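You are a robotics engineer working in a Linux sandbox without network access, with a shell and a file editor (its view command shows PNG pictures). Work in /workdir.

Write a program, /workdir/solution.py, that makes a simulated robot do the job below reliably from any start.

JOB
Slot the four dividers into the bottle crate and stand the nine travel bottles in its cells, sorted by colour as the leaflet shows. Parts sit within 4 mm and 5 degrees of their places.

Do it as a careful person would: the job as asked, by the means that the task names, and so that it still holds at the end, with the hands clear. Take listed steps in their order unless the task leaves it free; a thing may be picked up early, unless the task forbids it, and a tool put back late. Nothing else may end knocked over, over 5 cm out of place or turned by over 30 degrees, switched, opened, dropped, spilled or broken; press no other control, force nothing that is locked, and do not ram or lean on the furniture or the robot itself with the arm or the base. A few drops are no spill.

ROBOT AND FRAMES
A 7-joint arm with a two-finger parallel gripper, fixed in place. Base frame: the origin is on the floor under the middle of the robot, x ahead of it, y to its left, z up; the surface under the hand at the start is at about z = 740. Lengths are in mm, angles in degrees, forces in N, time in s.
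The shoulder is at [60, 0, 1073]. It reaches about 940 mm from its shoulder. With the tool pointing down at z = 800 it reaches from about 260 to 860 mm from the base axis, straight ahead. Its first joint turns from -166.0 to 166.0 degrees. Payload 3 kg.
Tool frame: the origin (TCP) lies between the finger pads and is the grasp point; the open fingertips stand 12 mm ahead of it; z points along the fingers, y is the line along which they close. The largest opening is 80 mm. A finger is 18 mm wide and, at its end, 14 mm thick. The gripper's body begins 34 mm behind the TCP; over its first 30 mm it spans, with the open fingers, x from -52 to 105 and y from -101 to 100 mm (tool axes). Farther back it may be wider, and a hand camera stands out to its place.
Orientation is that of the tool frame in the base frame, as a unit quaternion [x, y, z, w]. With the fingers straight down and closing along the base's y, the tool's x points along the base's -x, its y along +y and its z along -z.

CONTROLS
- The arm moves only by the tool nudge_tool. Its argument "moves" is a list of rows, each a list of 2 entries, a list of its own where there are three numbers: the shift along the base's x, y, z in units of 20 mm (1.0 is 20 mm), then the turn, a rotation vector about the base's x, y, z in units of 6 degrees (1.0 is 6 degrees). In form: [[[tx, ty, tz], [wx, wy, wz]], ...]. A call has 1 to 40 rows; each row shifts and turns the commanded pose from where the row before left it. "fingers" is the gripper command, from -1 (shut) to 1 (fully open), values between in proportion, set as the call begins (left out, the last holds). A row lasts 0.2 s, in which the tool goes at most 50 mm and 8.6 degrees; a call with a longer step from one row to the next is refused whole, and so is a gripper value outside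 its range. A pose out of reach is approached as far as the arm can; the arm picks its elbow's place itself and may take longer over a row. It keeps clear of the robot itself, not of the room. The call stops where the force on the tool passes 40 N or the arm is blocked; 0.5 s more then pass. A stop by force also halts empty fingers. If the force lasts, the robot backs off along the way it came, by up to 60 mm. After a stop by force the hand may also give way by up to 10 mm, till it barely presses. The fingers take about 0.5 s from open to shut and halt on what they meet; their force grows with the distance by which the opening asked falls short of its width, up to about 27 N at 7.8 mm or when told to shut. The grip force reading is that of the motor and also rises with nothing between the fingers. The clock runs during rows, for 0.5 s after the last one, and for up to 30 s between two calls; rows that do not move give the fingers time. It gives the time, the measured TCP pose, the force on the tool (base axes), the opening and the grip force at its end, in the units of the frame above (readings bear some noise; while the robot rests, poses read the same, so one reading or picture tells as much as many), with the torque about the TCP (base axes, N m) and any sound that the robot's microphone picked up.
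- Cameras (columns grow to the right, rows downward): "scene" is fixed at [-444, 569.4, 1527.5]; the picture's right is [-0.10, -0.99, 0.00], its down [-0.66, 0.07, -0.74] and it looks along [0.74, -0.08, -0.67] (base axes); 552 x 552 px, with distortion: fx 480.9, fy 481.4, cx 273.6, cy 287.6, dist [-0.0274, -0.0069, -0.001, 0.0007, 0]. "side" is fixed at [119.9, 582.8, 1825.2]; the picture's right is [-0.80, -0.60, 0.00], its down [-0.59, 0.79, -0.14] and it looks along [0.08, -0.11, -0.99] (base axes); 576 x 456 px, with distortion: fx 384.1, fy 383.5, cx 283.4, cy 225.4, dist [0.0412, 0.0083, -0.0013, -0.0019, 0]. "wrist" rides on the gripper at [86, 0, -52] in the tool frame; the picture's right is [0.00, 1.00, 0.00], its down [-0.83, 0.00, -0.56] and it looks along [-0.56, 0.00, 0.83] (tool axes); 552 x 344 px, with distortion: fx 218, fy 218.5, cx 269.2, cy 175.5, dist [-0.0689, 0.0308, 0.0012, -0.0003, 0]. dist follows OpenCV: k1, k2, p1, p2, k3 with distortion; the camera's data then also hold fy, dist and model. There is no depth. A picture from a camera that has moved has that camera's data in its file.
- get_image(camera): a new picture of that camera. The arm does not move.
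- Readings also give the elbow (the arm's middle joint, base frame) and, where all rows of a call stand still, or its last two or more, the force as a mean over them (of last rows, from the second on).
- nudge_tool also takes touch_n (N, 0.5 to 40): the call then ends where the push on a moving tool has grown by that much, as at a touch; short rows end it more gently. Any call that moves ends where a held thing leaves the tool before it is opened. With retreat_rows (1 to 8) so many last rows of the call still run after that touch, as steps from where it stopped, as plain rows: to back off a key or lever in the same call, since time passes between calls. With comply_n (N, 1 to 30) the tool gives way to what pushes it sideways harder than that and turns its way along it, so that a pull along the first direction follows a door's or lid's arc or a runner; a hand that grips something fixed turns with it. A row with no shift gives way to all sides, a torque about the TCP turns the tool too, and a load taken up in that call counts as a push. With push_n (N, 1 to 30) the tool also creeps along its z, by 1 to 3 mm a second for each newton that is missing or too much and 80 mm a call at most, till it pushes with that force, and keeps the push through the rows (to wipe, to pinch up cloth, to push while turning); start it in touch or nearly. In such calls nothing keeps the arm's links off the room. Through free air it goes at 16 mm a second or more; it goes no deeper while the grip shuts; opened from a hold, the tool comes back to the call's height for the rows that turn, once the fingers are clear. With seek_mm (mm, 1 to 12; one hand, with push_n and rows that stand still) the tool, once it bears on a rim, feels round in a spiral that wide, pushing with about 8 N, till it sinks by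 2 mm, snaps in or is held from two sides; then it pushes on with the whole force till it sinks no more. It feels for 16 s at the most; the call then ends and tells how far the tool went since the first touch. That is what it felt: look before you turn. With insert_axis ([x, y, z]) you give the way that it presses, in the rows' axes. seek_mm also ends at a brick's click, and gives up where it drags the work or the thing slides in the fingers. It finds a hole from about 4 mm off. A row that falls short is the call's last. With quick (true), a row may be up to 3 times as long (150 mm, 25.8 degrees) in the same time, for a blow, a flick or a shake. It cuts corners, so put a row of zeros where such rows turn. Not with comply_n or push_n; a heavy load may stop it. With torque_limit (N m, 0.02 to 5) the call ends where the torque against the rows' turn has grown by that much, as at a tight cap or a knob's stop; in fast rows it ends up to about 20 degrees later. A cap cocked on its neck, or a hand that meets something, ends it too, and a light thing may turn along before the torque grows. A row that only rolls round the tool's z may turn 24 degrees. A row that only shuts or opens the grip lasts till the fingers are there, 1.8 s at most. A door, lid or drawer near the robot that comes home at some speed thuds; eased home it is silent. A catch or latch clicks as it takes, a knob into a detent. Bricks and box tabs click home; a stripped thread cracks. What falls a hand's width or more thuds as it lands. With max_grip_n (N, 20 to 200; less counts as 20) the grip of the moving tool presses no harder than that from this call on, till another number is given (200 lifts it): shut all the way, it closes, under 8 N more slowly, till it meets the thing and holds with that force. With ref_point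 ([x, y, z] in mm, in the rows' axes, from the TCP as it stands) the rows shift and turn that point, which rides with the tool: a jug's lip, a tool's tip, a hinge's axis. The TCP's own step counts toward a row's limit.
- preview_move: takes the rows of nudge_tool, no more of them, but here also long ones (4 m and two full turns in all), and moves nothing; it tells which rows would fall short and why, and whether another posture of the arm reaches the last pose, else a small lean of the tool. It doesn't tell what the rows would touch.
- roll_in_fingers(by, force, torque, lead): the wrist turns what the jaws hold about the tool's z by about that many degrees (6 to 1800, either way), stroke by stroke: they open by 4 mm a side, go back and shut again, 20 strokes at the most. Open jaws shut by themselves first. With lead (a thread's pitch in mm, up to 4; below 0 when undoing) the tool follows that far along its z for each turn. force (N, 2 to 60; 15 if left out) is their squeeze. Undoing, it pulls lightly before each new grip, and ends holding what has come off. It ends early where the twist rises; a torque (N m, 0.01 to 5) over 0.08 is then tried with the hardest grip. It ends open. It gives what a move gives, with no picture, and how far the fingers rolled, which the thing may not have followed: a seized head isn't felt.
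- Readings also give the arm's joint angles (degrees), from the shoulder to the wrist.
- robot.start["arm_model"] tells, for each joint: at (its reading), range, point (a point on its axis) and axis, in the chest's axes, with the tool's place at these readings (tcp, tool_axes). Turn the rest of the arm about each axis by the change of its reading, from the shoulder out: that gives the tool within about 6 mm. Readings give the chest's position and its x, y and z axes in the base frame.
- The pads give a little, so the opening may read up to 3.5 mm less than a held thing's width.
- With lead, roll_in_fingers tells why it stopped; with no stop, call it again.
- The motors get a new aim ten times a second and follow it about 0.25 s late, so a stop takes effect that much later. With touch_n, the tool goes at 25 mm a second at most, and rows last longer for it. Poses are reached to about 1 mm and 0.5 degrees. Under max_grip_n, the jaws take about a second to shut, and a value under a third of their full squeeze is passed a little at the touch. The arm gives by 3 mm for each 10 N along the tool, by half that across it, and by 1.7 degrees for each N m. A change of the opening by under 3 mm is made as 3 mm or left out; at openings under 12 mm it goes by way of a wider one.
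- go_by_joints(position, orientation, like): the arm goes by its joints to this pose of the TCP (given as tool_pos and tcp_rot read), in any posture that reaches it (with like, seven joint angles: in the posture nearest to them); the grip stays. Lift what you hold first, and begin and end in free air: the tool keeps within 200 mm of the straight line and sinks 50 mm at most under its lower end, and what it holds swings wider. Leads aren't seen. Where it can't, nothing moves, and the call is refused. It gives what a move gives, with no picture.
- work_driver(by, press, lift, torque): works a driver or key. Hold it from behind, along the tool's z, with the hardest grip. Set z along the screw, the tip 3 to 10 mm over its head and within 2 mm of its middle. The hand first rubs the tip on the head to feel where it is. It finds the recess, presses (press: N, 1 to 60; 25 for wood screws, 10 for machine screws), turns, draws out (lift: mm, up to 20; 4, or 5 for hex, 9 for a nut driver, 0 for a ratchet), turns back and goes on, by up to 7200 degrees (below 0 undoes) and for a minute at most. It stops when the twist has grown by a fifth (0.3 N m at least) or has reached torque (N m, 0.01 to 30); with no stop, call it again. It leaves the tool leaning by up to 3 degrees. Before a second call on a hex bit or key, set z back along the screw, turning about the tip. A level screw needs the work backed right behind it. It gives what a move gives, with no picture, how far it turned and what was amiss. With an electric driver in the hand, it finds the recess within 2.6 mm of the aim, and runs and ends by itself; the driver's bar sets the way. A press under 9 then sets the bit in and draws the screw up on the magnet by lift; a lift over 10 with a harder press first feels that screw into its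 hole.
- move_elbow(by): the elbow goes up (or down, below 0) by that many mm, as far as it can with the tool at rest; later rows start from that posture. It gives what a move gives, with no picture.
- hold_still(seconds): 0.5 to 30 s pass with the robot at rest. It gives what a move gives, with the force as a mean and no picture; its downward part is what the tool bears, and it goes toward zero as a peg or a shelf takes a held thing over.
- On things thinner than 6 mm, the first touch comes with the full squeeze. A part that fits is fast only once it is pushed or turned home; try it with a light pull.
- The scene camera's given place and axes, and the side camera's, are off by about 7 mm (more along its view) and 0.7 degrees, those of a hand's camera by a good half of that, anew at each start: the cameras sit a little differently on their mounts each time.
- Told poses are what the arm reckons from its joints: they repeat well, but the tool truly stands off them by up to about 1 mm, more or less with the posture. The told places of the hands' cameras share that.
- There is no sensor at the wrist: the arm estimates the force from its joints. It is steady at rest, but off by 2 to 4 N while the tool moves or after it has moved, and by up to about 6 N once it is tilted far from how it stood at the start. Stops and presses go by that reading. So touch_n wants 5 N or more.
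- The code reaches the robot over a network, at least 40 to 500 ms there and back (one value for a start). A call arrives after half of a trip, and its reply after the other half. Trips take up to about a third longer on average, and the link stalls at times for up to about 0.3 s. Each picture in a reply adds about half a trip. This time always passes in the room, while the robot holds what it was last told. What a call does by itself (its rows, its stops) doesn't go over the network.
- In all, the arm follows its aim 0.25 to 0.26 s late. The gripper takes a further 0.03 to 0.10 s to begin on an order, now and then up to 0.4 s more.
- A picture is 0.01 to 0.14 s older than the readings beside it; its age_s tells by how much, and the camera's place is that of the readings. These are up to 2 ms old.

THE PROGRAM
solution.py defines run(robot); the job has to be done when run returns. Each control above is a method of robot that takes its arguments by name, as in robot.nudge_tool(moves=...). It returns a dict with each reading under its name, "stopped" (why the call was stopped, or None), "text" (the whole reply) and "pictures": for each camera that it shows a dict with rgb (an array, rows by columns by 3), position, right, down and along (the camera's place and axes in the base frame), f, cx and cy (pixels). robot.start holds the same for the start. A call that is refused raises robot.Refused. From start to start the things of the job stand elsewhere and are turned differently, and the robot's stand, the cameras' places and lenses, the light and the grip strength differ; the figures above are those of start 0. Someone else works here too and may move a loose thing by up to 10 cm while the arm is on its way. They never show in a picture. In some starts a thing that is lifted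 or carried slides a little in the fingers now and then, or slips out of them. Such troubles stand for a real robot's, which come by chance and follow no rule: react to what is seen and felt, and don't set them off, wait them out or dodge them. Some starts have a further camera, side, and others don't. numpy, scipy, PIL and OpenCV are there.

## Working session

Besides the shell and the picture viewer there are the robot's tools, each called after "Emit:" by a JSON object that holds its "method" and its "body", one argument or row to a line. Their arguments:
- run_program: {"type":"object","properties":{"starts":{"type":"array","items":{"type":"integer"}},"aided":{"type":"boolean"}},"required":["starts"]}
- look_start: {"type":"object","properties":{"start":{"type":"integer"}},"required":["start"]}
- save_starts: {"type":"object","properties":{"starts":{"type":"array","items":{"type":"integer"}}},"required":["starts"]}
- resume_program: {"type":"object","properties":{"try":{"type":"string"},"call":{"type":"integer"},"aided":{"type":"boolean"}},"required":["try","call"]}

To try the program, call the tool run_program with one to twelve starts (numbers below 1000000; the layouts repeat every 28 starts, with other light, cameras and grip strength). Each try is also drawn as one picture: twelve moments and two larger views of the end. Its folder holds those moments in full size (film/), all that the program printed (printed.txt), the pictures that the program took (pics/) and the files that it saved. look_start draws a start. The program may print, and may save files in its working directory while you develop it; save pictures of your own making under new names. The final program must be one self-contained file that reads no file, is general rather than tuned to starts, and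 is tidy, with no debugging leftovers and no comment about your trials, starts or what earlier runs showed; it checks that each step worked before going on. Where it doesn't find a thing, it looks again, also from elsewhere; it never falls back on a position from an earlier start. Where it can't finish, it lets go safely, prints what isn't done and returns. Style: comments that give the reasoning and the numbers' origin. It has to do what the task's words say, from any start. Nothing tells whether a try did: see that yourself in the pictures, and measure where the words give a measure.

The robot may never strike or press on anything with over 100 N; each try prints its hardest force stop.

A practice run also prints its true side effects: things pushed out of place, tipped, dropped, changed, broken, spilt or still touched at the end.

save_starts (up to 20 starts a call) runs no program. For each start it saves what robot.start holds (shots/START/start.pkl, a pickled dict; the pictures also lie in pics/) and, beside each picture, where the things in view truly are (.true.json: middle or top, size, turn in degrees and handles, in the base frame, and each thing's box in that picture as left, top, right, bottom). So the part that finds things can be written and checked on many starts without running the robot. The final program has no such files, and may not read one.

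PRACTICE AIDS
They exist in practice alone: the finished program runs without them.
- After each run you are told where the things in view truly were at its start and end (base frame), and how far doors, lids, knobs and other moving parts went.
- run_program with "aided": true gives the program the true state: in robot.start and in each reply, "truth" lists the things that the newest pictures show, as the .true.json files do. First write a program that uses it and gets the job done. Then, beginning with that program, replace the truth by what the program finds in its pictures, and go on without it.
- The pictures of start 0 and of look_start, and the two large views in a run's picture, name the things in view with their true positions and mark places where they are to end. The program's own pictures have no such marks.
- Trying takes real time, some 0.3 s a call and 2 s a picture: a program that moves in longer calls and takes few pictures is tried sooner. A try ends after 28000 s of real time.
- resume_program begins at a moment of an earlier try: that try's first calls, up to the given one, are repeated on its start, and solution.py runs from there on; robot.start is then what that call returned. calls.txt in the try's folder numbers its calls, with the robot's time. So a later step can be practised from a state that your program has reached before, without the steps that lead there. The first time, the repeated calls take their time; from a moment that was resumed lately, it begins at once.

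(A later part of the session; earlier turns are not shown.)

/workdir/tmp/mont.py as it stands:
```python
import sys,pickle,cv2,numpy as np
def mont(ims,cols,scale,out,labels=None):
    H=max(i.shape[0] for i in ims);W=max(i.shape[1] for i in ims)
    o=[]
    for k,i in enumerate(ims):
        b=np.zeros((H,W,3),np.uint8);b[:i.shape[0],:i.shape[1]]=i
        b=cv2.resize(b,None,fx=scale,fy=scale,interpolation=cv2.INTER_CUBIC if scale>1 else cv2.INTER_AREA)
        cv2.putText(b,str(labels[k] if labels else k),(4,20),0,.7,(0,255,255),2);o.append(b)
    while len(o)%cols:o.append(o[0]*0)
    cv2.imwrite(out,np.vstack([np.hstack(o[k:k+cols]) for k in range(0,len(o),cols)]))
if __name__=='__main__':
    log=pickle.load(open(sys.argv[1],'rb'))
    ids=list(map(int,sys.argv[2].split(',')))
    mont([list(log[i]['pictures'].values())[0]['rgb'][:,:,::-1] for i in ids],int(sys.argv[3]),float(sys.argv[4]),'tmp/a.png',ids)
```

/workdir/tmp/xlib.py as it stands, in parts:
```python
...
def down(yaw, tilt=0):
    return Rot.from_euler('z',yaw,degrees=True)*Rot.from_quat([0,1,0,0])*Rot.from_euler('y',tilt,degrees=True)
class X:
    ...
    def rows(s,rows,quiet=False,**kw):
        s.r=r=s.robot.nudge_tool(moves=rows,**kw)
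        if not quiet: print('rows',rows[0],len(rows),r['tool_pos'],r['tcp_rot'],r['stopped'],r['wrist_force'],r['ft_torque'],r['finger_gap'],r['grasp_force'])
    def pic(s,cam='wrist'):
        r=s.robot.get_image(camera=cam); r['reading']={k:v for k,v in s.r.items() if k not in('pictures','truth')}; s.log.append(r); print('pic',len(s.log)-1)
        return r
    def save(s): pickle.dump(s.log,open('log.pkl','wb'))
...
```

View /workdir/tmp/a.png

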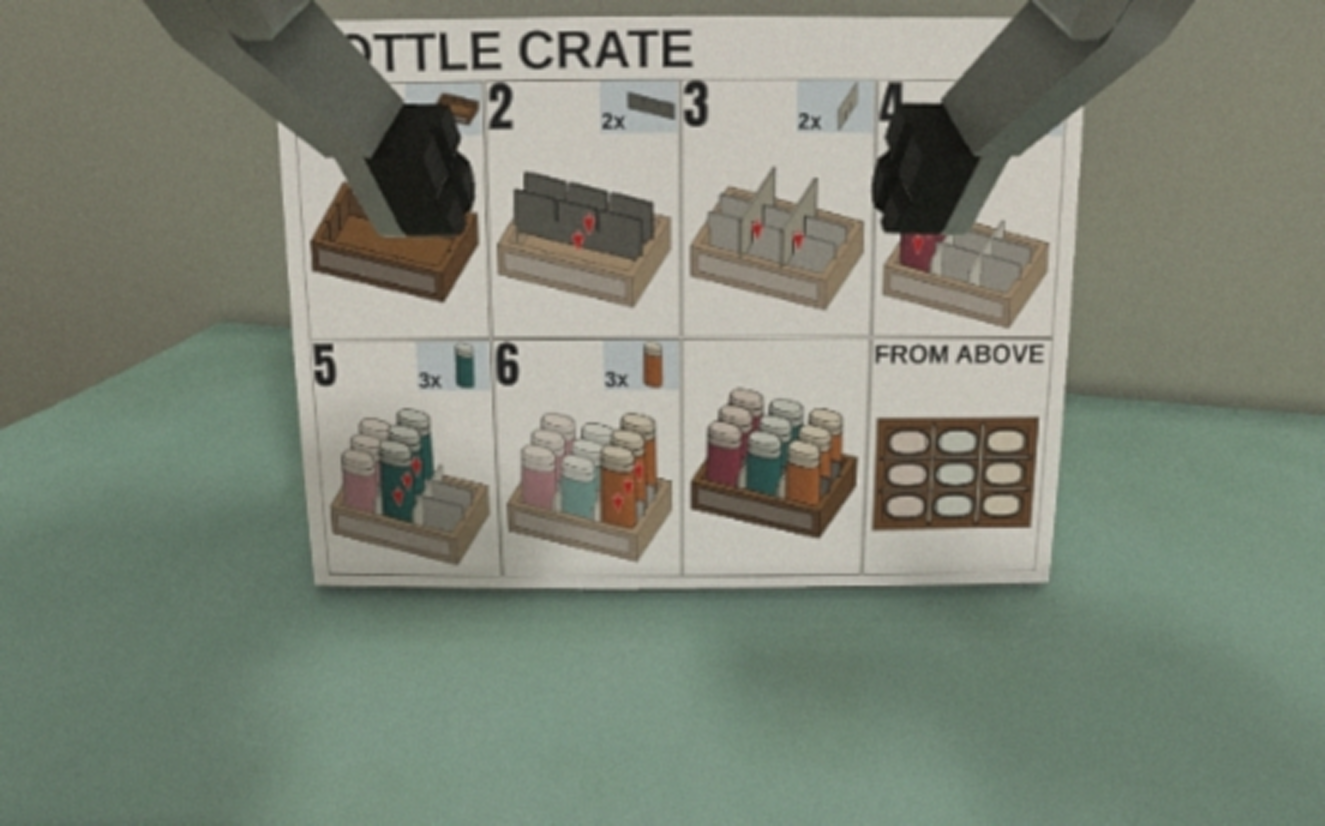

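View /workdir/tmp/b.png

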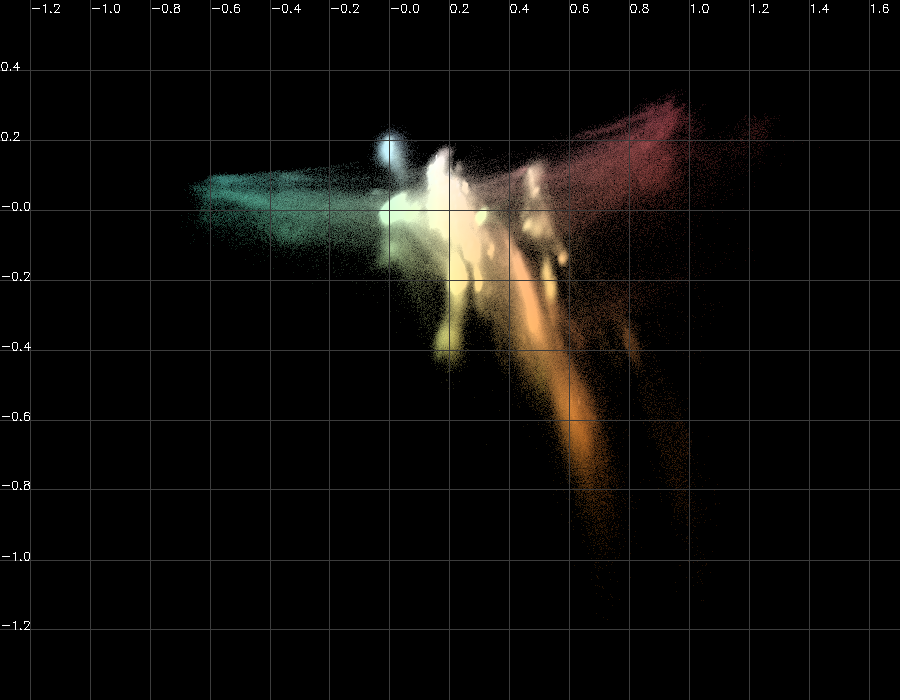

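```bash
cd /workdir; cat > solution.py <<'E'
import sys; sys.path.insert(0,'/workdir/tmp')
from xlib import *
import cv2
class Y(X):
    def __init__(s,robot):
        super().__init__(robot); s.p=np.array(s.r['tool_pos']); s.R=Rot.from_quat(s.r['tcp_rot'])
    def go(s,p,R,**kw):
        d=np.array(p)-s.p; w=(R*s.R.inv()).as_rotvec(degrees=True)
        n=int(max(np.linalg.norm(d)/45,np.linalg.norm(w)/8))+1
        s.rows([[list(d/n/20),list(w/n/6)]]*n,quiet=True,**kw); r=s.r; s.p=np.array(p,float); s.R=R
        print('go',np.round(np.array(r['tool_pos'])-p,1),np.round((Rot.from_quat(r['tcp_rot'])*R.inv()).as_rotvec(degrees=True),2),r['stopped'],r['joint angles'])
def run(robot):
    x=Y(robot)
    p=robot.start['pictures']['scene']
    az,r=np.meshgrid(np.radians(np.arange(-160,161,2.)),np.arange(400,850,20.))
    P=np.stack([r*np.cos(az),r*np.sin(az),0*r+740],-1)
    hit=np.zeros(az.shape,bool)
    for c,p in robot.start['pictures'].items():
        if c=='wrist': continue
        q=(P-p['position'])@np.array([p['right'],p['down'],p['along']]).T
        u=q[...,0]/q[...,2]*p['f']+p['cx']; v=q[...,1]/q[...,2]*p['f']+p['cy']
        L=np.log(cv2.GaussianBlur(p['rgb'].astype(np.float32),(0,0),2)+4); m=((L[...,0]-L[...,1]<-.05)&(L[...,2]-L[...,1]<-.03)&(L[...,1]>4.2)).astype(np.float32)
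        hit|=(cv2.remap(m,u.astype(np.float32),v.astype(np.float32),cv2.INTER_NEAREST)>0)&(q[...,2]>0)
    a=np.degrees(az[0][hit.sum(0)>=4]); lo,hi=a.min()+10,a.max()-10
    print('az',lo,hi)
    azs=np.linspace(lo,hi,int(np.ceil((hi-lo)/22))+1)
    a0=np.degrees(np.arctan2(x.p[1],x.p[0]))
    if abs(a0-lo)>abs(a0-hi): azs=azs[::-1]
    x.go([x.p[0],x.p[1],1080],x.R)
    crate=None
    for rr,tilt,A in((400,15,azs),(570,22,(azs[1:]+azs[:-1])[::-1]/2)):
        for a in A:
            x.go([rr*np.cos(np.radians(a)),rr*np.sin(np.radians(a)),1070],down(a,tilt))
            r=x.pic()
            for t in r['truth']:
                if 'crate' in t['name']: crate=t
    if crate:
        c=np.array(crate['centre']); a=np.degrees(np.arctan2(c[1],c[0])); cy=crate['yaw']+90
        for yaw,tilt,z in((cy-90,0,960),(cy,25,950),(cy+90,0,960),(cy+90,25,930),(cy,0,930)):
            R=down(yaw,tilt); ax=R.apply([-.56,0,.83]); eye=np.r_[c[:2],794]-ax/-ax[2]*(z+60-794)+R.apply([-.83,0,-.56])*30
            x.go(eye-R.apply([86,0,-52]),R); x.pic()
    x.save()
E
```

```text
(no output)
```

Emit:
{"method": "run_program", "body": {
  "starts": [0],
  "aided": true
}}

```text
start 0: the program ran to its end; ended at 36 s after 33 calls; force stops 0; side effects: none; picture: runs/006_start0/film.png
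truly, at the start (base frame, mm): long divider middle [94.0, 830.0, 783.0], turned -34.0 degrees; short divider middle [23.0, 725.0, 783.0], turned -34.0 degrees; long divider middle [92.0, 756.0, 783.0], turned -34.0 degrees; short divider middle [21.0, 652.0, 783.0], turned -34.0 degrees; pink travel bottle middle [455.0, 341.0, 814.0], turned 92.0 degrees; pink travel bottle middle [337.0, 333.0, 814.0], turned -9.0 degrees; pink travel bottle middle [577.0, 342.0, 814.0], turned 92.0 degrees; teal travel bottle middle [434.0, 449.0, 814.0], turned -46.0 degrees; teal travel bottle middle [503.0, 263.0, 814.0], turned -51.0 degrees; teal travel bottle middle [394.0, 294.0, 814.0], turned 75.0 degrees; orange travel bottle middle [469.0, 209.0, 814.0], turned 155.0 degrees; orange travel bottle middle [595.0, 465.0, 765.0], turned 50.0 degrees; orange travel bottle middle [406.0, 388.0, 814.0], turned 22.0 degrees; parts board middle [438.0, 322.0, 744.0], turned -42.0 degrees
truly, at the end (base frame, mm): long divider middle [94.0, 830.0, 783.0], turned -34.0 degrees; short divider middle [23.0, 725.0, 783.0], turned -34.0 degrees; long divider middle [92.0, 756.0, 783.0], turned -34.0 degrees; short divider middle [21.0, 652.0, 783.0], turned -34.0 degrees; pink travel bottle middle [455.0, 341.0, 814.0], turned 92.0 degrees; pink travel bottle middle [337.0, 333.0, 814.0], turned -9.0 degrees; pink travel bottle middle [577.0, 342.0, 814.0], turned 92.0 degrees; teal travel bottle middle [434.0, 449.0, 814.0], turned -46.0 degrees; teal travel bottle middle [503.0, 263.0, 814.0], turned -51.0 degrees; teal travel bottle middle [394.0, 294.0, 814.0], turned 75.0 degrees; orange travel bottle middle [469.0, 209.0, 814.0], turned 155.0 degrees; orange travel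 bottle middle [595.0, 465.0, 765.0], turned 50.0 degrees; orange travel bottle middle [406.0, 388.0, 814.0], turned 22.0 degrees; bottle crate middle [251.0, 491.0, 767.0], turned -45.0 degrees; parts board middle [438.0, 322.0, 744.0], turned -42.0 degrees; parts board middle [57.0, 740.0, 751.0], turned -34.0 degrees
az 8.0 98.0
go [-0.1 -0.5  0. ] [ 0.   -0.11  0.  ] None [24.5, -8.5, 0.5, 127.0, 0.1, 61.4, 25.0]
go [-0.3 -0.2 -0.4] [ 0.26 -0.12  0.07] None [18.4, -27.7, -8.4, 144.1, -2.9, 78.1, 4.4]
pic 0
go [0.2 0.6 0.3] [-0.09  0.07  0.  ] None [28.3, -25.9, 1.4, 142.8, 1.5, 78.2, 3.0]
pic 1
go [-0.5  0.1  0. ] [ 0.03 -0.12 -0.07] None [39.6, -24.2, 9.5, 141.1, 4.9, 77.7, 2.2]
pic 2
go [-0.2  0.6 -0.4] [-0.06 -0.29  0.06] None [48.7, -21.9, 19.0, 138.3, 7.8, 77.7, 0.8]
pic 3
go [-0.2  0.6 -0.2] [-0.02 -0.17 -0.04] None [57.2, -19.8, 28.2, 135.0, 10.0, 77.9, -0.6]
pic 4
go [-0.5  0.1  0.1] [0.09 0.03 0.26] None [65.3, -18.1, 37.3, 131.9, 11.5, 78.1, -2.4]
pic 5
go [0.3 1.  0.6] [ 0.06  0.02 -0.16] None [63.6, 22.3, 36.7, 90.8, -8.6, 92.9, 13.1]
pic 6
go [-0.1  0.8  0.3] [ 0.16  0.32 -0.13] None [50.4, 16.9, 29.2, 96.1, -4.4, 90.8, 10.0]
pic 7
go [ 0.5  0.9 -0.2] [ 0.25  0.29 -0.05] None [38.3, 12.7, 20.8, 100.5, -1.6, 89.5, 6.9]
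pic 8
go [ 0.7  0.5 -0.2] [-0.07  0.2  -0.28] None [27.2, 9.7, 11.8, 103.8, -0.2, 88.8, 4.6]
pic 9
go [ 0.1 -0.2 -0.3] [ 0.09  0.16 -0.15] None [16.3, 7.8, 2.5, 106.1, 0.5, 88.1, 1.8]
pic 10
go [0.2 1.5 0.2] [-0.11  0.04  0.23] None [61.8, 5.8, 11.2, 124.8, -1.5, 49.6, 118.6]
pic 11
go [0.8 0.9 0.4] [ 0.24 -0.26  0.15] None [48.6, 28.3, 17.9, 99.3, 0.3, 76.8, 21.0]
pic 12
go [0.4 0.5 0.6] [ 0.06 -0.15  0.08] None [37.1, 0.2, 27.4, 132.0, -0.4, 47.7, -70.4]
pic 13
go [1.2 1.  0.6] [ 0.17 -0.22 -0.13] None [56.0, 22.5, 25.5, 113.9, -32.8, 65.5, -34.6]
pic 14
go [1.1 0.9 0.5] [-0.11 -0.04  0.03] None [48.8, 2.8, 20.9, 134.0, -1.7, 43.5, 25.9]
pic 15
```

```bash
cd /workdir; sed -i "s/^        print('go'/        if r['stopped']: print('go'/; s/^    print('az',lo,hi)//" solution.py; sed -i "s/; print('pic',len(s.log)-1)//" tmp/xlib.py; sed -i 's/(cy-90,0,960)/(cy-60,0,960)/' solution.py
```

```text
(no output)
```

Emit:
{"method": "run_program", "body": {
  "starts": [1,2,3,6,7,8,9,11,15,16,19,25],
  "aided": true
}}

```text
start 1: the program ran to its end; ended at 52 s after 33 calls; force stops 0; side effects: none; picture: runs/007_start1/film.png
truly, at the start (base frame, mm): long divider middle [232.0, 697.0, 783.0], turned -36.0 degrees; short divider middle [158.0, 594.0, 783.0], turned -36.0 degrees; long divider middle [228.0, 623.0, 783.0], turned -36.0 degrees; short divider middle [154.0, 520.0, 783.0], turned -36.0 degrees; pink travel bottle middle [592.0, 231.0, 814.0], turned 25.0 degrees; pink travel bottle middle [438.0, 221.0, 814.0], turned 47.0 degrees; pink travel bottle middle [829.0, 242.0, 755.0], turned -51.0 degrees; teal travel bottle middle [559.0, 368.0, 814.0], turned -85.0 degrees; teal travel bottle middle [659.0, 146.0, 814.0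], turned 54.0 degrees; teal travel bottle middle [490.0, 108.0, 814.0], turned -13.0 degrees; orange travel bottle middle [549.0, 52.0, 814.0], turned -149.0 degrees; orange travel bottle middle [776.0, 307.0, 755.0], turned 136.0 degrees; orange travel bottle middle [497.0, 304.0, 814.0], turned 79.0 degrees; parts board middle [193.0, 608.0, 751.0], turned -36.0 degrees; bottle crate middle [357.0, 385.0, 767.0], turned -45.0 degrees
truly, at the end (base frame, mm): long divider middle [232.0, 697.0, 783.0], turned -36.0 degrees; short divider middle [158.0, 594.0, 783.0], turned -36.0 degrees; long divider middle [228.0, 623.0, 783.0], turned -36.0 degrees; short divider middle [154.0, 520.0, 783.0], turned -36.0 degrees; pink travel bottle middle [592.0, 231.0, 814.0], turned 25.0 degrees; pink travel bottle middle [438.0, 221.0, 814.0], turned 47.0 degrees; pink travel bottle middle [829.0, 242.0, 755.0], turned -51.0 degrees; teal travel bottle middle [559.0, 368.0, 814.0], turned -85.0 degrees; teal travel bottle middle [659.0, 146.0, 814.0], turned 54.0 degrees; teal travel bottle middle [490.0, 108.0, 814.0], turned -13.0 degrees; orange travel bottle middle [549.0, 52.0, 814.0], turned -149.0 degrees; orange travel bottle middle [776.0, 307.0, 755.0], turned 136.0 degrees; orange travel bottle middle [497.0, 304.0, 814.0], turned 79.0 degrees; bottle crate middle [357.0, 385.0, 767.0], turned -45.0 degrees; parts board middle [561.0, 201.0, 744.0], turned -43.0 degrees; parts board middle [193.0, 608.0, 751.0], turned -36.0 degrees

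start 2: the program ran to its end; ended at 36 s after 33 calls; force stops 0; side effects: none; picture: runs/007_start2/film.png
truly, at the start (base frame, mm): long divider middle [670.0, -85.0, 783.0], turned -166.0 degrees; short divider middle [639.0, 38.0, 783.0], turned -166.0 degrees; long divider middle [616.0, -34.0, 783.0], turned -166.0 degrees; short divider middle [585.0, 88.0, 783.0], turned -166.0 degrees; pink travel bottle middle [158.0, -467.0, 814.0], turned -40.0 degrees; pink travel bottle middle [143.0, -305.0, 814.0], turned -26.0 degrees; pink travel bottle middle [215.0, -605.0, 806.0], turned 84.0 degrees; teal travel bottle middle [364.0, -414.0, 765.0], turned 35.0 degrees; teal travel bottle middle [100.0, -556.0, 814.0], turned -162.0 degrees; teal travel bottle middle [79.0, -357.0, 814.0], turned 126.0 degrees; orange travel bottle middle [50.0, -450.0, 814.0], turned -172.0 degrees; orange travel bottle middle [195.0, -530.0, 814.0], turned -154.0 degrees; orange travel bottle middle [197.0, -375.0, 814.0], turned -119.0 degrees; parts board middle [627.0, 2.0, 751.0], turned -166.0 degrees; bottle crate middle [350.0, -251.0, 767.0], turned -135.0 degrees
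truly, at the end (base frame, mm): long divider middle [670.0, -85.0, 783.0], turned -166.0 degrees; short divider middle [639.0, 38.0, 783.0], turned -166.0 degrees; long divider middle [616.0, -34.0, 783.0], turned -166.0 degrees; short divider middle [585.0, 88.0, 783.0], turned -166.0 degrees; pink travel bottle middle [158.0, -467.0, 814.0], turned -40.0 degrees; pink travel bottle middle [143.0, -305.0, 814.0], turned -26.0 degrees; pink travel bottle middle [215.0, -605.0, 806.0], turned 84.0 degrees; teal travel bottle middle [364.0, -414.0, 765.0], turned 35.0 degrees; teal travel bottle middle [100.0, -556.0, 814.0], turned -162.0 degrees; teal travel bottle middle [79.0, -357.0, 814.0], turned 126.0 degrees; orange travel bottle middle [50.0, -450.0, 814.0], turned -172.0 degrees; orange travel bottle middle [195.0, -530.0, 814.0], turned -154.0 degrees; orange travel bottle middle [197.0, -375.0, 814.0], turned -119.0 degrees; bottle crate middle [350.0, -251.0, 767.0], turned -135.0 degrees; parts board middle [143.0, -455.0, 744.0], turned -145.0 degrees; leaflet middle [660.0, -445.0, 873.0], turned -130.0 degrees

start 3: the program ran to its end; ended at 40 s after 29 calls; force stops 0; side effects: none; picture: runs/007_start3/film.png
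truly, at the start (base frame, mm): long divider middle [193.0, 841.0, 783.0], turned -69.0 degrees; short divider middle [75.0, 796.0, 783.0], turned -69.0 degrees; long divider middle [150.0, 781.0, 783.0], turned -69.0 degrees; short divider middle [32.0, 736.0, 783.0], turned -69.0 degrees; pink travel bottle middle [506.0, 383.0, 814.0], turned -148.0 degrees; pink travel bottle middle [279.0, 411.0, 755.0], turned 69.0 degrees; pink travel bottle middle [616.0, 489.0, 806.0], turned -40.0 degrees; teal travel bottle middle [506.0, 468.0, 814.0], turned 89.0 degrees; teal travel bottle middle [609.0, 325.0, 814.0], turned -90.0 degrees; teal travel bottle middle [468.0, 314.0, 814.0], turned 114.0 degrees; orange travel bottle middle [510.0, 246.0, 814.0], turned 61.0 degrees; orange travel bottle middle [588.0, 412.0, 814.0], turned -56.0 degrees; orange travel bottle middle [376.0, 450.0, 797.0], turned -135.0 degrees
truly, at the end (base frame, mm): long divider middle [193.0, 841.0, 783.0], turned -69.0 degrees; short divider middle [75.0, 796.0, 783.0], turned -69.0 degrees; long divider middle [150.0, 781.0, 783.0], turned -69.0 degrees; short divider middle [32.0, 736.0, 783.0], turned -69.0 degrees; pink travel bottle middle [506.0, 383.0, 814.0], turned -148.0 degrees; pink travel bottle middle [279.0, 411.0, 755.0], turned 69.0 degrees; pink travel bottle middle [616.0, 489.0, 806.0], turned -40.0 degrees; teal travel bottle middle [506.0, 468.0, 814.0], turned 89.0 degrees; teal travel bottle middle [609.0, 325.0, 814.0], turned -90.0 degrees; teal travel bottle middle [468.0, 314.0, 814.0], turned 114.0 degrees; orange travel bottle middle [510.0, 246.0, 814.0], turned 61.0 degrees; orange travel bottle middle [588.0, 412.0, 814.0], turned -56.0 degrees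; orange travel bottle middle [376.0, 450.0, 797.0], turned -135.0 degrees; bottle crate middle [322.0, 562.0, 767.0], turned -45.0 degrees; parts board middle [521.0, 349.0, 744.0], turned -47.0 degrees; parts board middle [112.0, 788.0, 751.0], turned -69.0 degrees

start 6: the program ran to its end; ended at 35 s after 33 calls; force stops 0; side effects: none; picture: runs/007_start6/film.png
truly, at the start (base frame, mm): long divider middle [807.0, 59.0, 783.0], turned -118.0 degrees; short divider middle [695.0, 118.0, 783.0], turned -118.0 degrees; long divider middle [733.0, 53.0, 783.0], turned -118.0 degrees; short divider middle [621.0, 112.0, 783.0], turned -118.0 degrees; pink travel bottle middle [273.0, -322.0, 814.0], turned 146.0 degrees; pink travel bottle middle [282.0, -230.0, 814.0], turned 79.0 degrees; pink travel bottle middle [290.0, -477.0, 814.0], turned -111.0 degrees; teal travel bottle middle [467.0, -388.0, 790.0], turned -133.0 degrees; teal travel bottle middle [254.0, -423.0, 814.0], turned -141.0 degrees; teal travel bottle middle [197.0, -275.0, 814.0], turned -135.0 degrees; orange travel bottle middle [165.0, -341.0, 814.0], turned -36.0 degrees; orange travel bottle middle [393.0, -457.0, 796.0], turned -140.0 degrees; orange travel bottle middle [324.0, -273.0, 814.0], turned -142.0 degrees; bottle crate middle [456.0, -145.0, 767.0], turned -135.0 degrees; parts board middle [713.0, 86.0, 751.0], turned -118.0 degrees
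truly, at the end (base frame, mm): long divider middle [807.0, 59.0, 783.0], turned -118.0 degrees; short divider middle [695.0, 118.0, 783.0], turned -118.0 degrees; long divider middle [733.0, 53.0, 783.0], turned -118.0 degrees; short divider middle [621.0, 112.0, 783.0], turned -118.0 degrees; pink travel bottle middle [273.0, -322.0, 814.0], turned 146.0 degrees; pink travel bottle middle [282.0, -230.0, 814.0], turned 79.0 degrees; pink travel bottle middle [290.0, -477.0, 814.0], turned -111.0 degrees; teal travel bottle middle [467.0, -388.0, 790.0], turned -133.0 degrees; teal travel bottle middle [254.0, -423.0, 814.0], turned -141.0 degrees; teal travel bottle middle [197.0, -275.0, 814.0], turned -135.0 degrees; orange travel bottle middle [165.0, -341.0, 814.0], turned -36.0 degrees; orange travel bottle middle [393.0, -457.0, 796.0], turned -140.0 degrees; orange travel bottle middle [324.0, -273.0, 814.0], turned -142.0 degrees; bottle crate middle [456.0, -145.0, 767.0], turned -135.0 degrees; parts board middle [265.0, -338.0, 744.0], turned -133.0 degrees; leaflet middle [619.0, -421.0, 873.0], turned -144.0 degrees

start 7: the program ran to its end; ended at 38 s after 33 calls; force stops 0; side effects: none; picture: runs/007_start7/film.png
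truly, at the start (base frame, mm): long divider middle [590.0, 450.0, 783.0], turned -97.0 degrees; short divider middle [464.0, 466.0, 783.0], turned -97.0 degrees; long divider middle [523.0, 418.0, 783.0], turned -97.0 degrees; short divider middle [398.0, 433.0, 783.0], turned -97.0 degrees; pink travel bottle middle [488.0, -224.0, 814.0], turned -68.0 degrees; pink travel bottle middle [403.0, -129.0, 814.0], turned 34.0 degrees; pink travel bottle middle [653.0, -525.0, 755.0], turned 77.0 degrees; teal travel bottle middle [578.0, 16.0, 755.0], turned -5.0 degrees; teal travel bottle middle [474.0, -324.0, 814.0], turned -61.0 degrees; teal travel bottle middle [383.0, -254.0, 814.0], turned 163.0 degrees; orange travel bottle middle [375.0, -326.0, 814.0], turned -59.0 degrees; orange travel bottle middle [567.0, -220.0, 814.0], turned -99.0 degrees; orange travel bottle middle [508.0, -98.0, 814.0], turned 110.0 degrees; bottle crate middle [475.0, 70.0, 767.0], turned -90.0 degrees; leaflet middle [844.0, 36.0, 873.0], turned -88.0 degrees; parts board middle [475.0, -220.0, 744.0], turned -90.0 degrees
truly, at the end (base frame, mm): long divider middle [590.0, 450.0, 783.0], turned -97.0 degrees; short divider middle [464.0, 466.0, 783.0], turned -97.0 degrees; long divider middle [523.0, 418.0, 783.0], turned -97.0 degrees; short divider middle [398.0, 433.0, 783.0], turned -97.0 degrees; pink travel bottle middle [488.0, -224.0, 814.0], turned -68.0 degrees; pink travel bottle middle [403.0, -129.0, 814.0], turned 34.0 degrees; pink travel bottle middle [653.0, -525.0, 755.0], turned 77.0 degrees; teal travel bottle middle [578.0, 16.0, 755.0], turned -5.0 degrees; teal travel bottle middle [474.0, -324.0, 814.0], turned -61.0 degrees; teal travel bottle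 middle [383.0, -254.0, 814.0], turned 163.0 degrees; orange travel bottle middle [375.0, -326.0, 814.0], turned -59.0 degrees; orange travel bottle middle [567.0, -220.0, 814.0], turned -99.0 degrees; orange travel bottle middle [508.0, -98.0, 814.0], turned 110.0 degrees; bottle crate middle [475.0, 70.0, 767.0], turned -90.0 degrees; parts board middle [475.0, -220.0, 744.0], turned -90.0 degrees; leaflet middle [844.0, 36.0, 873.0], turned -88.0 degrees

start 8: the program ran to its end; ended at 41 s after 33 calls; force stops 0; side effects: none; picture: runs/007_start8/film.png
truly, at the start (base frame, mm): long divider middle [553.0, 597.0, 783.0], turned -79.0 degrees; short divider middle [429.0, 574.0, 783.0], turned -79.0 degrees; long divider middle [500.0, 546.0, 783.0], turned -79.0 degrees; short divider middle [375.0, 523.0, 783.0], turned -79.0 degrees; pink travel bottle middle [404.0, -88.0, 814.0], turned 144.0 degrees; pink travel bottle middle [314.0, 9.0, 814.0], turned -26.0 degrees; pink travel bottle middle [658.0, -153.0, 755.0], turned 88.0 degrees; teal travel bottle middle [492.0, 10.0, 814.0], turned -120.0 degrees; teal travel bottle middle [467.0, -171.0, 814.0], turned 128.0 degrees; teal travel bottle middle [343.0, -68.0, 814.0], turned -94.0 degrees; orange travel bottle middle [340.0, -156.0, 814.0], turned -94.0 degrees; orange travel bottle middle [654.0, -76.0, 755.0], turned -85.0 degrees; orange travel bottle middle [425.0, 34.0, 814.0], turned 171.0 degrees; parts board middle [435.0, -71.0, 744.0], turned -92.0 degrees; bottle crate middle [425.0, 220.0, 767.0], turned -90.0 degrees; leaflet middle [778.0, 243.0, 873.0], turned -98.0 degrees
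truly, at the end (base frame, mm): long divider middle [553.0, 597.0, 783.0], turned -79.0 degrees; short divider middle [429.0, 574.0, 783.0], turned -79.0 degrees; long divider middle [500.0, 546.0, 783.0], turned -79.0 degrees; short divider middle [375.0, 523.0, 783.0], turned -79.0 degrees; pink travel bottle middle [404.0, -88.0, 814.0], turned 144.0 degrees; pink travel bottle middle [314.0, 9.0, 814.0], turned -26.0 degrees; pink travel bottle middle [658.0, -153.0, 755.0], turned 88.0 degrees; teal travel bottle middle [492.0, 10.0, 814.0], turned -120.0 degrees; teal travel bottle middle [467.0, -171.0, 814.0], turned 128.0 degrees; teal travel bottle middle [343.0, -68.0, 814.0], turned -94.0 degrees; orange travel bottle middle [340.0, -156.0, 814.0], turned -94.0 degrees; orange travel bottle middle [654.0, -76.0, 755.0], turned -85.0 degrees; orange travel bottle middle [425.0, 34.0, 814.0], turned 171.0 degrees; bottle crate middle [425.0, 220.0, 767.0], turned -90.0 degrees; parts board middle [435.0, -71.0, 744.0], turned -92.0 degrees; leaflet middle [778.0, 243.0, 873.0], turned -98.0 degrees

start 9: the program ran to its end; ended at 36 s after 33 calls; force stops 0; side effects: none; picture: runs/007_start9/film.png
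truly, at the start (base frame, mm): long divider middle [91.0, 827.0, 783.0], turned -36.0 degrees; short divider middle [17.0, 724.0, 783.0], turned -36.0 degrees; long divider middle [87.0, 754.0, 783.0], turned -36.0 degrees; short divider middle [14.0, 651.0, 783.0], turned -36.0 degrees; pink travel bottle middle [538.0, 287.0, 814.0], turned 129.0 degrees; pink travel bottle middle [344.0, 262.0, 814.0], turned -56.0 degrees; pink travel bottle middle [638.0, 330.0, 806.0], turned -78.0 degrees; teal travel bottle middle [416.0, 541.0, 755.0], turned -160.0 degrees; teal travel bottle middle [507.0, 208.0, 814.0], turned -57.0 degrees; teal travel bottle middle [413.0, 215.0, 814.0], turned -163.0 degrees; orange travel bottle middle [439.0, 147.0, 814.0], turned -50.0 degrees; orange travel bottle middle [548.0, 478.0, 806.0], turned -166.0 degrees; orange travel bottle middle [377.0, 353.0, 814.0], turned 160.0 degrees; parts board middle [52.0, 738.0, 751.0], turned -36.0 degrees; bottle crate middle [251.0, 491.0, 767.0], turned -45.0 degrees
truly, at the end (base frame, mm): long divider middle [91.0, 827.0, 783.0], turned -36.0 degrees; short divider middle [17.0, 724.0, 783.0], turned -36.0 degrees; long divider middle [87.0, 754.0, 783.0], turned -36.0 degrees; short divider middle [14.0, 651.0, 783.0], turned -36.0 degrees; pink travel bottle middle [538.0, 287.0, 814.0], turned 129.0 degrees; pink travel bottle middle [344.0, 262.0, 814.0], turned -56.0 degrees; pink travel bottle middle [638.0, 330.0, 806.0], turned -78.0 degrees; teal travel bottle middle [416.0, 541.0, 755.0], turned -160.0 degrees; teal travel bottle middle [507.0, 208.0, 814.0], turned -57.0 degrees; teal travel bottle middle [413.0, 215.0, 814.0], turned -163.0 degrees; orange travel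 bottle middle [439.0, 147.0, 814.0], turned -50.0 degrees; orange travel bottle middle [548.0, 478.0, 806.0], turned -166.0 degrees; orange travel bottle middle [377.0, 353.0, 814.0], turned 160.0 degrees; bottle crate middle [251.0, 491.0, 767.0], turned -45.0 degrees; parts board middle [448.0, 274.0, 744.0], turned -48.0 degrees; parts board middle [52.0, 738.0, 751.0], turned -36.0 degrees

start 11: the program ran to its end; ended at 49 s after 33 calls; force stops 0; side effects: none; picture: runs/007_start11/film.png
truly, at the start (base frame, mm): long divider middle [818.0, -79.0, 783.0], turned -148.0 degrees; short divider middle [751.0, 28.0, 783.0], turned -148.0 degrees; long divider middle [751.0, -48.0, 783.0], turned -148.0 degrees; short divider middle [684.0, 60.0, 783.0], turned -148.0 degrees; pink travel bottle middle [296.0, -487.0, 814.0], turned -155.0 degrees; pink travel bottle middle [305.0, -344.0, 814.0], turned 150.0 degrees; pink travel bottle middle [301.0, -595.0, 814.0], turned 51.0 degrees; teal travel bottle middle [397.0, -471.0, 814.0], turned -139.0 degrees; teal travel bottle middle [208.0, -532.0, 814.0], turned -143.0 degrees; teal travel bottle middle [235.0, -449.0, 814.0], turned -97.0 degrees; orange travel bottle middle [171.0, -416.0, 814.0], turned -34.0 degrees; orange travel bottle middle [335.0, -534.0, 814.0], turned -144.0 degrees; orange travel bottle middle [331.0, -407.0, 814.0], turned -144.0 degrees; bottle crate middle [491.0, -251.0, 767.0], turned -135.0 degrees; parts board middle [750.0, -9.0, 751.0], turned -148.0 degrees
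truly, at the end (base frame, mm): long divider middle [818.0, -79.0, 783.0], turned -148.0 degrees; short divider middle [751.0, 28.0, 783.0], turned -148.0 degrees; long divider middle [751.0, -48.0, 783.0], turned -148.0 degrees; short divider middle [684.0, 60.0, 783.0], turned -148.0 degrees; pink travel bottle middle [296.0, -487.0, 814.0], turned -155.0 degrees; pink travel bottle middle [305.0, -344.0, 814.0], turned 150.0 degrees; pink travel bottle middle [301.0, -595.0, 814.0], turned 51.0 degrees; teal travel bottle middle [397.0, -471.0, 814.0], turned -139.0 degrees; teal travel bottle middle [208.0, -532.0, 814.0], turned -143.0 degrees; teal travel bottle middle [235.0, -449.0, 814.0], turned -97.0 degrees; orange travel bottle middle [171.0, -416.0, 814.0], turned -34.0 degrees; orange travel bottle middle [335.0, -534.0, 814.0], turned -144.0 degrees; orange travel bottle middle [331.0, -407.0, 814.0], turned -144.0 degrees; bottle crate middle [491.0, -251.0, 767.0], turned -135.0 degrees; leaflet middle [702.0, -482.0, 873.0], turned -145.0 degrees; parts board middle [270.0, -470.0, 744.0], turned -134.0 degrees

start 15: the program ran to its end; ended at 34 s after 29 calls; force stops 0; side effects: none; picture: runs/007_start15/film.png
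truly, at the start (base frame, mm): long divider middle [555.0, 482.0, 783.0], turned -88.0 degrees; short divider middle [429.0, 476.0, 783.0], turned -88.0 degrees; long divider middle [495.0, 439.0, 783.0], turned -88.0 degrees; short divider middle [369.0, 433.0, 783.0], turned -88.0 degrees; pink travel bottle middle [417.0, -112.0, 814.0], turned -76.0 degrees; pink travel bottle middle [294.0, -56.0, 814.0], turned -32.0 degrees; pink travel bottle middle [644.0, -177.0, 765.0], turned -172.0 degrees; teal travel bottle middle [596.0, 15.0, 755.0], turned 97.0 degrees; teal travel bottle middle [398.0, -186.0, 814.0], turned 12.0 degrees; teal travel bottle middle [326.0, -126.0, 814.0], turned -84.0 degrees; orange travel bottle middle [339.0, -213.0, 814.0], turned -83.0 degrees; orange travel bottle middle [489.0, -141.0, 814.0], turned 166.0 degrees; orange travel bottle middle [443.0, -1.0, 814.0], turned 114.0 degrees; parts board middle [461.0, 457.0, 751.0], turned -88.0 degrees; bottle crate middle [425.0, 170.0, 767.0], turned -90.0 degrees
truly, at the end (base frame, mm): long divider middle [555.0, 482.0, 783.0], turned -88.0 degrees; short divider middle [429.0, 476.0, 783.0], turned -88.0 degrees; long divider middle [495.0, 439.0, 783.0], turned -88.0 degrees; short divider middle [369.0, 433.0, 783.0], turned -88.0 degrees; pink travel bottle middle [417.0, -112.0, 814.0], turned -76.0 degrees; pink travel bottle middle [294.0, -56.0, 814.0], turned -32.0 degrees; pink travel bottle middle [644.0, -177.0, 765.0], turned -172.0 degrees; teal travel bottle middle [596.0, 15.0, 755.0], turned 97.0 degrees; teal travel bottle middle [398.0, -186.0, 814.0], turned 12.0 degrees; teal travel bottle middle [326.0, -126.0, 814.0], turned -84.0 degrees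; orange travel bottle middle [339.0, -213.0, 814.0], turned -83.0 degrees; orange travel bottle middle [489.0, -141.0, 814.0], turned 166.0 degrees; orange travel bottle middle [443.0, -1.0, 814.0], turned 114.0 degrees; bottle crate middle [425.0, 170.0, 767.0], turned -90.0 degrees; parts board middle [417.0, -112.0, 744.0], turned -82.0 degrees; parts board middle [461.0, 457.0, 751.0], turned -88.0 degrees

start 16: the program ran to its end; ended at 61 s after 37 calls; force stops 0; side effects: none; picture: runs/007_start16/film.png
truly, at the start (base frame, mm): long divider middle [72.0, 816.0, 783.0], turned -28.0 degrees; short divider middle [14.0, 704.0, 783.0], turned -28.0 degrees; long divider middle [79.0, 743.0, 783.0], turned -28.0 degrees; short divider middle [21.0, 630.0, 783.0], turned -28.0 degrees; pink travel bottle middle [491.0, 251.0, 814.0], turned -39.0 degrees; pink travel bottle middle [374.0, 282.0, 814.0], turned 155.0 degrees; pink travel bottle middle [705.0, 321.0, 755.0], turned -39.0 degrees; teal travel bottle middle [488.0, 566.0, 755.0], turned -46.0 degrees; teal travel bottle middle [595.0, 228.0, 814.0], turned -97.0 degrees; teal travel bottle middle [440.0, 205.0, 814.0], turned 151.0 degrees; orange travel bottle middle [506.0, 155.0, 814.0], turned -14.0 degrees; orange travel bottle middle [628.0, 461.0, 755.0], turned -51.0 degrees; orange travel bottle middle [381.0, 384.0, 797.0], turned -132.0 degrees; bottle crate middle [286.0, 456.0, 767.0], turned -45.0 degrees; parts board middle [491.0, 251.0, 744.0], turned -45.0 degrees
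truly, at the end (base frame, mm): long divider middle [72.0, 816.0, 783.0], turned -28.0 degrees; short divider middle [14.0, 704.0, 783.0], turned -28.0 degrees; long divider middle [79.0, 743.0, 783.0], turned -28.0 degrees; short divider middle [21.0, 630.0, 783.0], turned -28.0 degrees; pink travel bottle middle [491.0, 251.0, 814.0], turned -39.0 degrees; pink travel bottle middle [374.0, 282.0, 814.0], turned 155.0 degrees; pink travel bottle middle [705.0, 321.0, 755.0], turned -39.0 degrees; teal travel bottle middle [488.0, 566.0, 755.0], turned -46.0 degrees; teal travel bottle middle [595.0, 228.0, 814.0], turned -97.0 degrees; teal travel bottle middle [440.0, 205.0, 814.0], turned 151.0 degrees; orange travel bottle middle [506.0, 155.0, 814.0], turned -14.0 degrees; orange travel bottle middle [628.0, 461.0, 755.0], turned -51.0 degrees; orange travel bottle middle [381.0, 384.0, 797.0], turned -132.0 degrees; parts board middle [491.0, 251.0, 744.0], turned -45.0 degrees; bottle crate middle [286.0, 456.0, 767.0], turned -45.0 degrees

start 19: the program ran to its end; ended at 44 s after 29 calls; force stops 0; side effects: none; picture: runs/007_start19/film.png
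truly, at the start (base frame, mm): long divider middle [737.0, 417.0, 783.0], turned -96.0 degrees; short divider middle [612.0, 430.0, 783.0], turned -96.0 degrees; long divider middle [672.0, 383.0, 783.0], turned -96.0 degrees; short divider middle [546.0, 396.0, 783.0], turned -96.0 degrees; pink travel bottle middle [614.0, -209.0, 814.0], turned -88.0 degrees; pink travel bottle middle [545.0, -90.0, 814.0], turned -171.0 degrees; pink travel bottle middle [815.0, -178.0, 755.0], turned 90.0 degrees; teal travel bottle middle [723.0, -108.0, 814.0], turned 59.0 degrees; teal travel bottle middle [615.0, -289.0, 814.0], turned 97.0 degrees; teal travel bottle middle [540.0, -180.0, 814.0], turned -149.0 degrees; orange travel bottle middle [550.0, -251.0, 814.0], turned -20.0 degrees; orange travel bottle middle [680.0, -234.0, 814.0], turned -100.0 degrees; orange travel bottle middle [649.0, -139.0, 814.0], turned -6.0 degrees; parts board middle [614.0, -209.0, 744.0], turned -94.0 degrees; bottle crate middle [625.0, 70.0, 767.0], turned -90.0 degrees
truly, at the end (base frame, mm): long divider middle [737.0, 417.0, 783.0], turned -96.0 degrees; short divider middle [612.0, 430.0, 783.0], turned -96.0 degrees; long divider middle [672.0, 383.0, 783.0], turned -96.0 degrees; short divider middle [546.0, 396.0, 783.0], turned -96.0 degrees; pink travel bottle middle [614.0, -209.0, 814.0], turned -88.0 degrees; pink travel bottle middle [545.0, -90.0, 814.0], turned -171.0 degrees; pink travel bottle middle [815.0, -178.0, 755.0], turned 90.0 degrees; teal travel bottle middle [723.0, -108.0, 814.0], turned 59.0 degrees; teal travel bottle middle [615.0, -289.0, 814.0], turned 97.0 degrees; teal travel bottle middle [540.0, -180.0, 814.0], turned -149.0 degrees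; orange travel bottle middle [550.0, -251.0, 814.0], turned -20.0 degrees; orange travel bottle middle [680.0, -234.0, 814.0], turned -100.0 degrees; orange travel bottle middle [649.0, -139.0, 814.0], turned -6.0 degrees; bottle crate middle [625.0, 70.0, 767.0], turned -90.0 degrees; leaflet middle [932.0, 60.0, 873.0], turned -97.0 degrees; parts board middle [614.0, -209.0, 744.0], turned -94.0 degrees

start 25: the program ran to its end; ended at 37 s after 33 calls; force stops 0; side effects: none; picture: runs/007_start25/film.png
truly, at the start (base frame, mm): long divider middle [159.0, 849.0, 783.0], turned -22.0 degrees; short divider middle [111.0, 732.0, 783.0], turned -22.0 degrees; long divider middle [172.0, 776.0, 783.0], turned -22.0 degrees; short divider middle [125.0, 659.0, 783.0], turned -22.0 degrees; pink travel bottle middle [530.0, 294.0, 814.0], turned -40.0 degrees; pink travel bottle middle [383.0, 287.0, 814.0], turned -178.0 degrees; pink travel bottle middle [734.0, 395.0, 765.0], turned 46.0 degrees; teal travel bottle middle [595.0, 504.0, 758.0], turned -45.0 degrees; teal travel bottle middle [593.0, 206.0, 814.0], turned 4.0 degrees; teal travel bottle middle [464.0, 267.0, 814.0], turned -130.0 degrees; orange travel bottle middle [515.0, 164.0, 814.0], turned 43.0 degrees; orange travel bottle middle [626.0, 368.0, 814.0], turned 67.0 degrees; orange travel bottle middle [504.0, 369.0, 814.0], turned -64.0 degrees; parts board middle [530.0, 293.0, 744.0], turned -46.0 degrees
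truly, at the end (base frame, mm): long divider middle [159.0, 849.0, 783.0], turned -22.0 degrees; short divider middle [111.0, 732.0, 783.0], turned -22.0 degrees; long divider middle [172.0, 776.0, 783.0], turned -22.0 degrees; short divider middle [125.0, 659.0, 783.0], turned -22.0 degrees; pink travel bottle middle [530.0, 294.0, 814.0], turned -40.0 degrees; pink travel bottle middle [383.0, 287.0, 814.0], turned -178.0 degrees; pink travel bottle middle [734.0, 395.0, 765.0], turned 46.0 degrees; teal travel bottle middle [595.0, 504.0, 758.0], turned -45.0 degrees; teal travel bottle middle [593.0, 206.0, 814.0], turned 4.0 degrees; teal travel bottle middle [464.0, 267.0, 814.0], turned -130.0 degrees; orange travel bottle middle [515.0, 164.0, 814.0], turned 43.0 degrees; orange travel bottle middle [626.0, 368.0, 814.0], turned 67.0 degrees; orange travel bottle middle [504.0, 369.0, 814.0], turned -64.0 degrees; bottle crate middle [322.0, 491.0, 767.0], turned -45.0 degrees; parts board middle [530.0, 293.0, 744.0], turned -46.0 degrees; parts board middle [141.0, 753.0, 751.0], turned -22.0 degrees
```

```bash
cd /workdir; mkdir -p src data; for d in runs/006_start0 runs/007_start*; do cp $d/log.pkl data/s${d##*start}.pkl; done; ls data
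cat > tmp/cols2.py <<'E'
import sys,pickle,cv2,numpy as np,glob
sys.path.insert(0,'tmp')
def proj(p,P):
    R=np.array([p['right'],p['down'],p['along']]); q=(P-p['position'])@R.T
    K=np.array([[p['f'],0,p['cx']],[0,p['fy'],p['cy']],[0,0,1]])
    return cv2.projectPoints(q.reshape(-1,1,3),np.zeros(3),np.zeros(3),K,p['dist'])[0].reshape(P.shape[:-1]+(2,))
for f in sorted(glob.glob('data/s*.pkl')):
    log=pickle.load(open(f,'rb')); out=[]
    for r in log:
        p=r['pictures']['wrist']
        im=cv2.GaussianBlur(p['rgb'].astype(np.float32),(0,0),1.2)
        L=np.log(im+4); a=L[...,0]-L[...,1]; b=L[...,2]-L[...,1]
        m=(a<-.05)&(a>-.35)&(b<0)&(b>-.35)&(im[...,1]>70)
        out.append((np.median(a[m]),np.median(b[m]),np.median(im[...,1][m])))
    o=np.array(out); print(f,o.mean(0).round(2),o.std(0).round(3),'noise',np.std((p['rgb'][...,1]-cv2.medianBlur(p['rgb'][...,1].copy(),5).astype(float))[m]).round(1))
E
python3 tmp/cols2.py; python3 tmp/mont.py data/s16.pkl 0,1,2,3,4,5,6,7,8,9,10,11,12,13,14,16 4 .85
```

```text
s0.pkl
s1.pkl
s11.pkl
s15.pkl
s16.pkl
s19.pkl
s2.pkl
s25.pkl
s3.pkl
s6.pkl
s7.pkl
s8.pkl
s9.pkl
data/s0.pkl [-1.8000e-01 -1.0000e-01  1.2037e+02] [3.000e-03 1.000e-03 5.053e+00] noise 1.9
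data/s1.pkl [-1.2000e-01 -1.8000e-01  1.2357e+02] [2.000e-03 4.000e-03 7.817e+00] noise 1.5
data/s11.pkl [-1.7000e-01 -1.1000e-01  1.5016e+02] [2.000e-03 2.000e-03 7.861e+00] noise 2.6
data/s15.pkl [-1.200e-01 -1.600e-01  1.659e+02] [2.00e-03 2.00e-03 5.53e+00] noise 3.1
data/s16.pkl [-1.500e-01 -1.600e-01  1.511e+02] [2.0000e-03 2.0000e-03 1.3471e+01] noise 2.5
data/s19.pkl [ -0.14  -0.17 122.74] [2.000e-03 1.000e-03 8.555e+00] noise 2.2
data/s2.pkl [ -0.15  -0.19 118.99] [2.000e-03 2.000e-03 6.414e+00] noise 1.8
data/s25.pkl [ -0.19  -0.15 122.33] [3.000e-03 2.000e-03 5.275e+00] noise 3.5
data/s3.pkl [ -0.16  -0.15 127.05] [2.000e-03 1.000e-03 6.417e+00] noise 2.2
data/s6.pkl [-1.7000e-01 -1.2000e-01  1.2918e+02] [2.000e-03 1.000e-03 5.667e+00] noise 3.1
data/s7.pkl [ -0.18  -0.15 127.8 ] [2.000e-03 1.000e-03 5.409e+00] noise 2.3
data/s8.pkl [-1.2000e-01 -2.0000e-01  1.2992e+02] [2.000e-03 1.000e-03 6.131e+00] noise 1.9
data/s9.pkl [ -0.15  -0.2  108.52] [2.000e-03 1.000e-03 5.344e+00] noise 3.4
```

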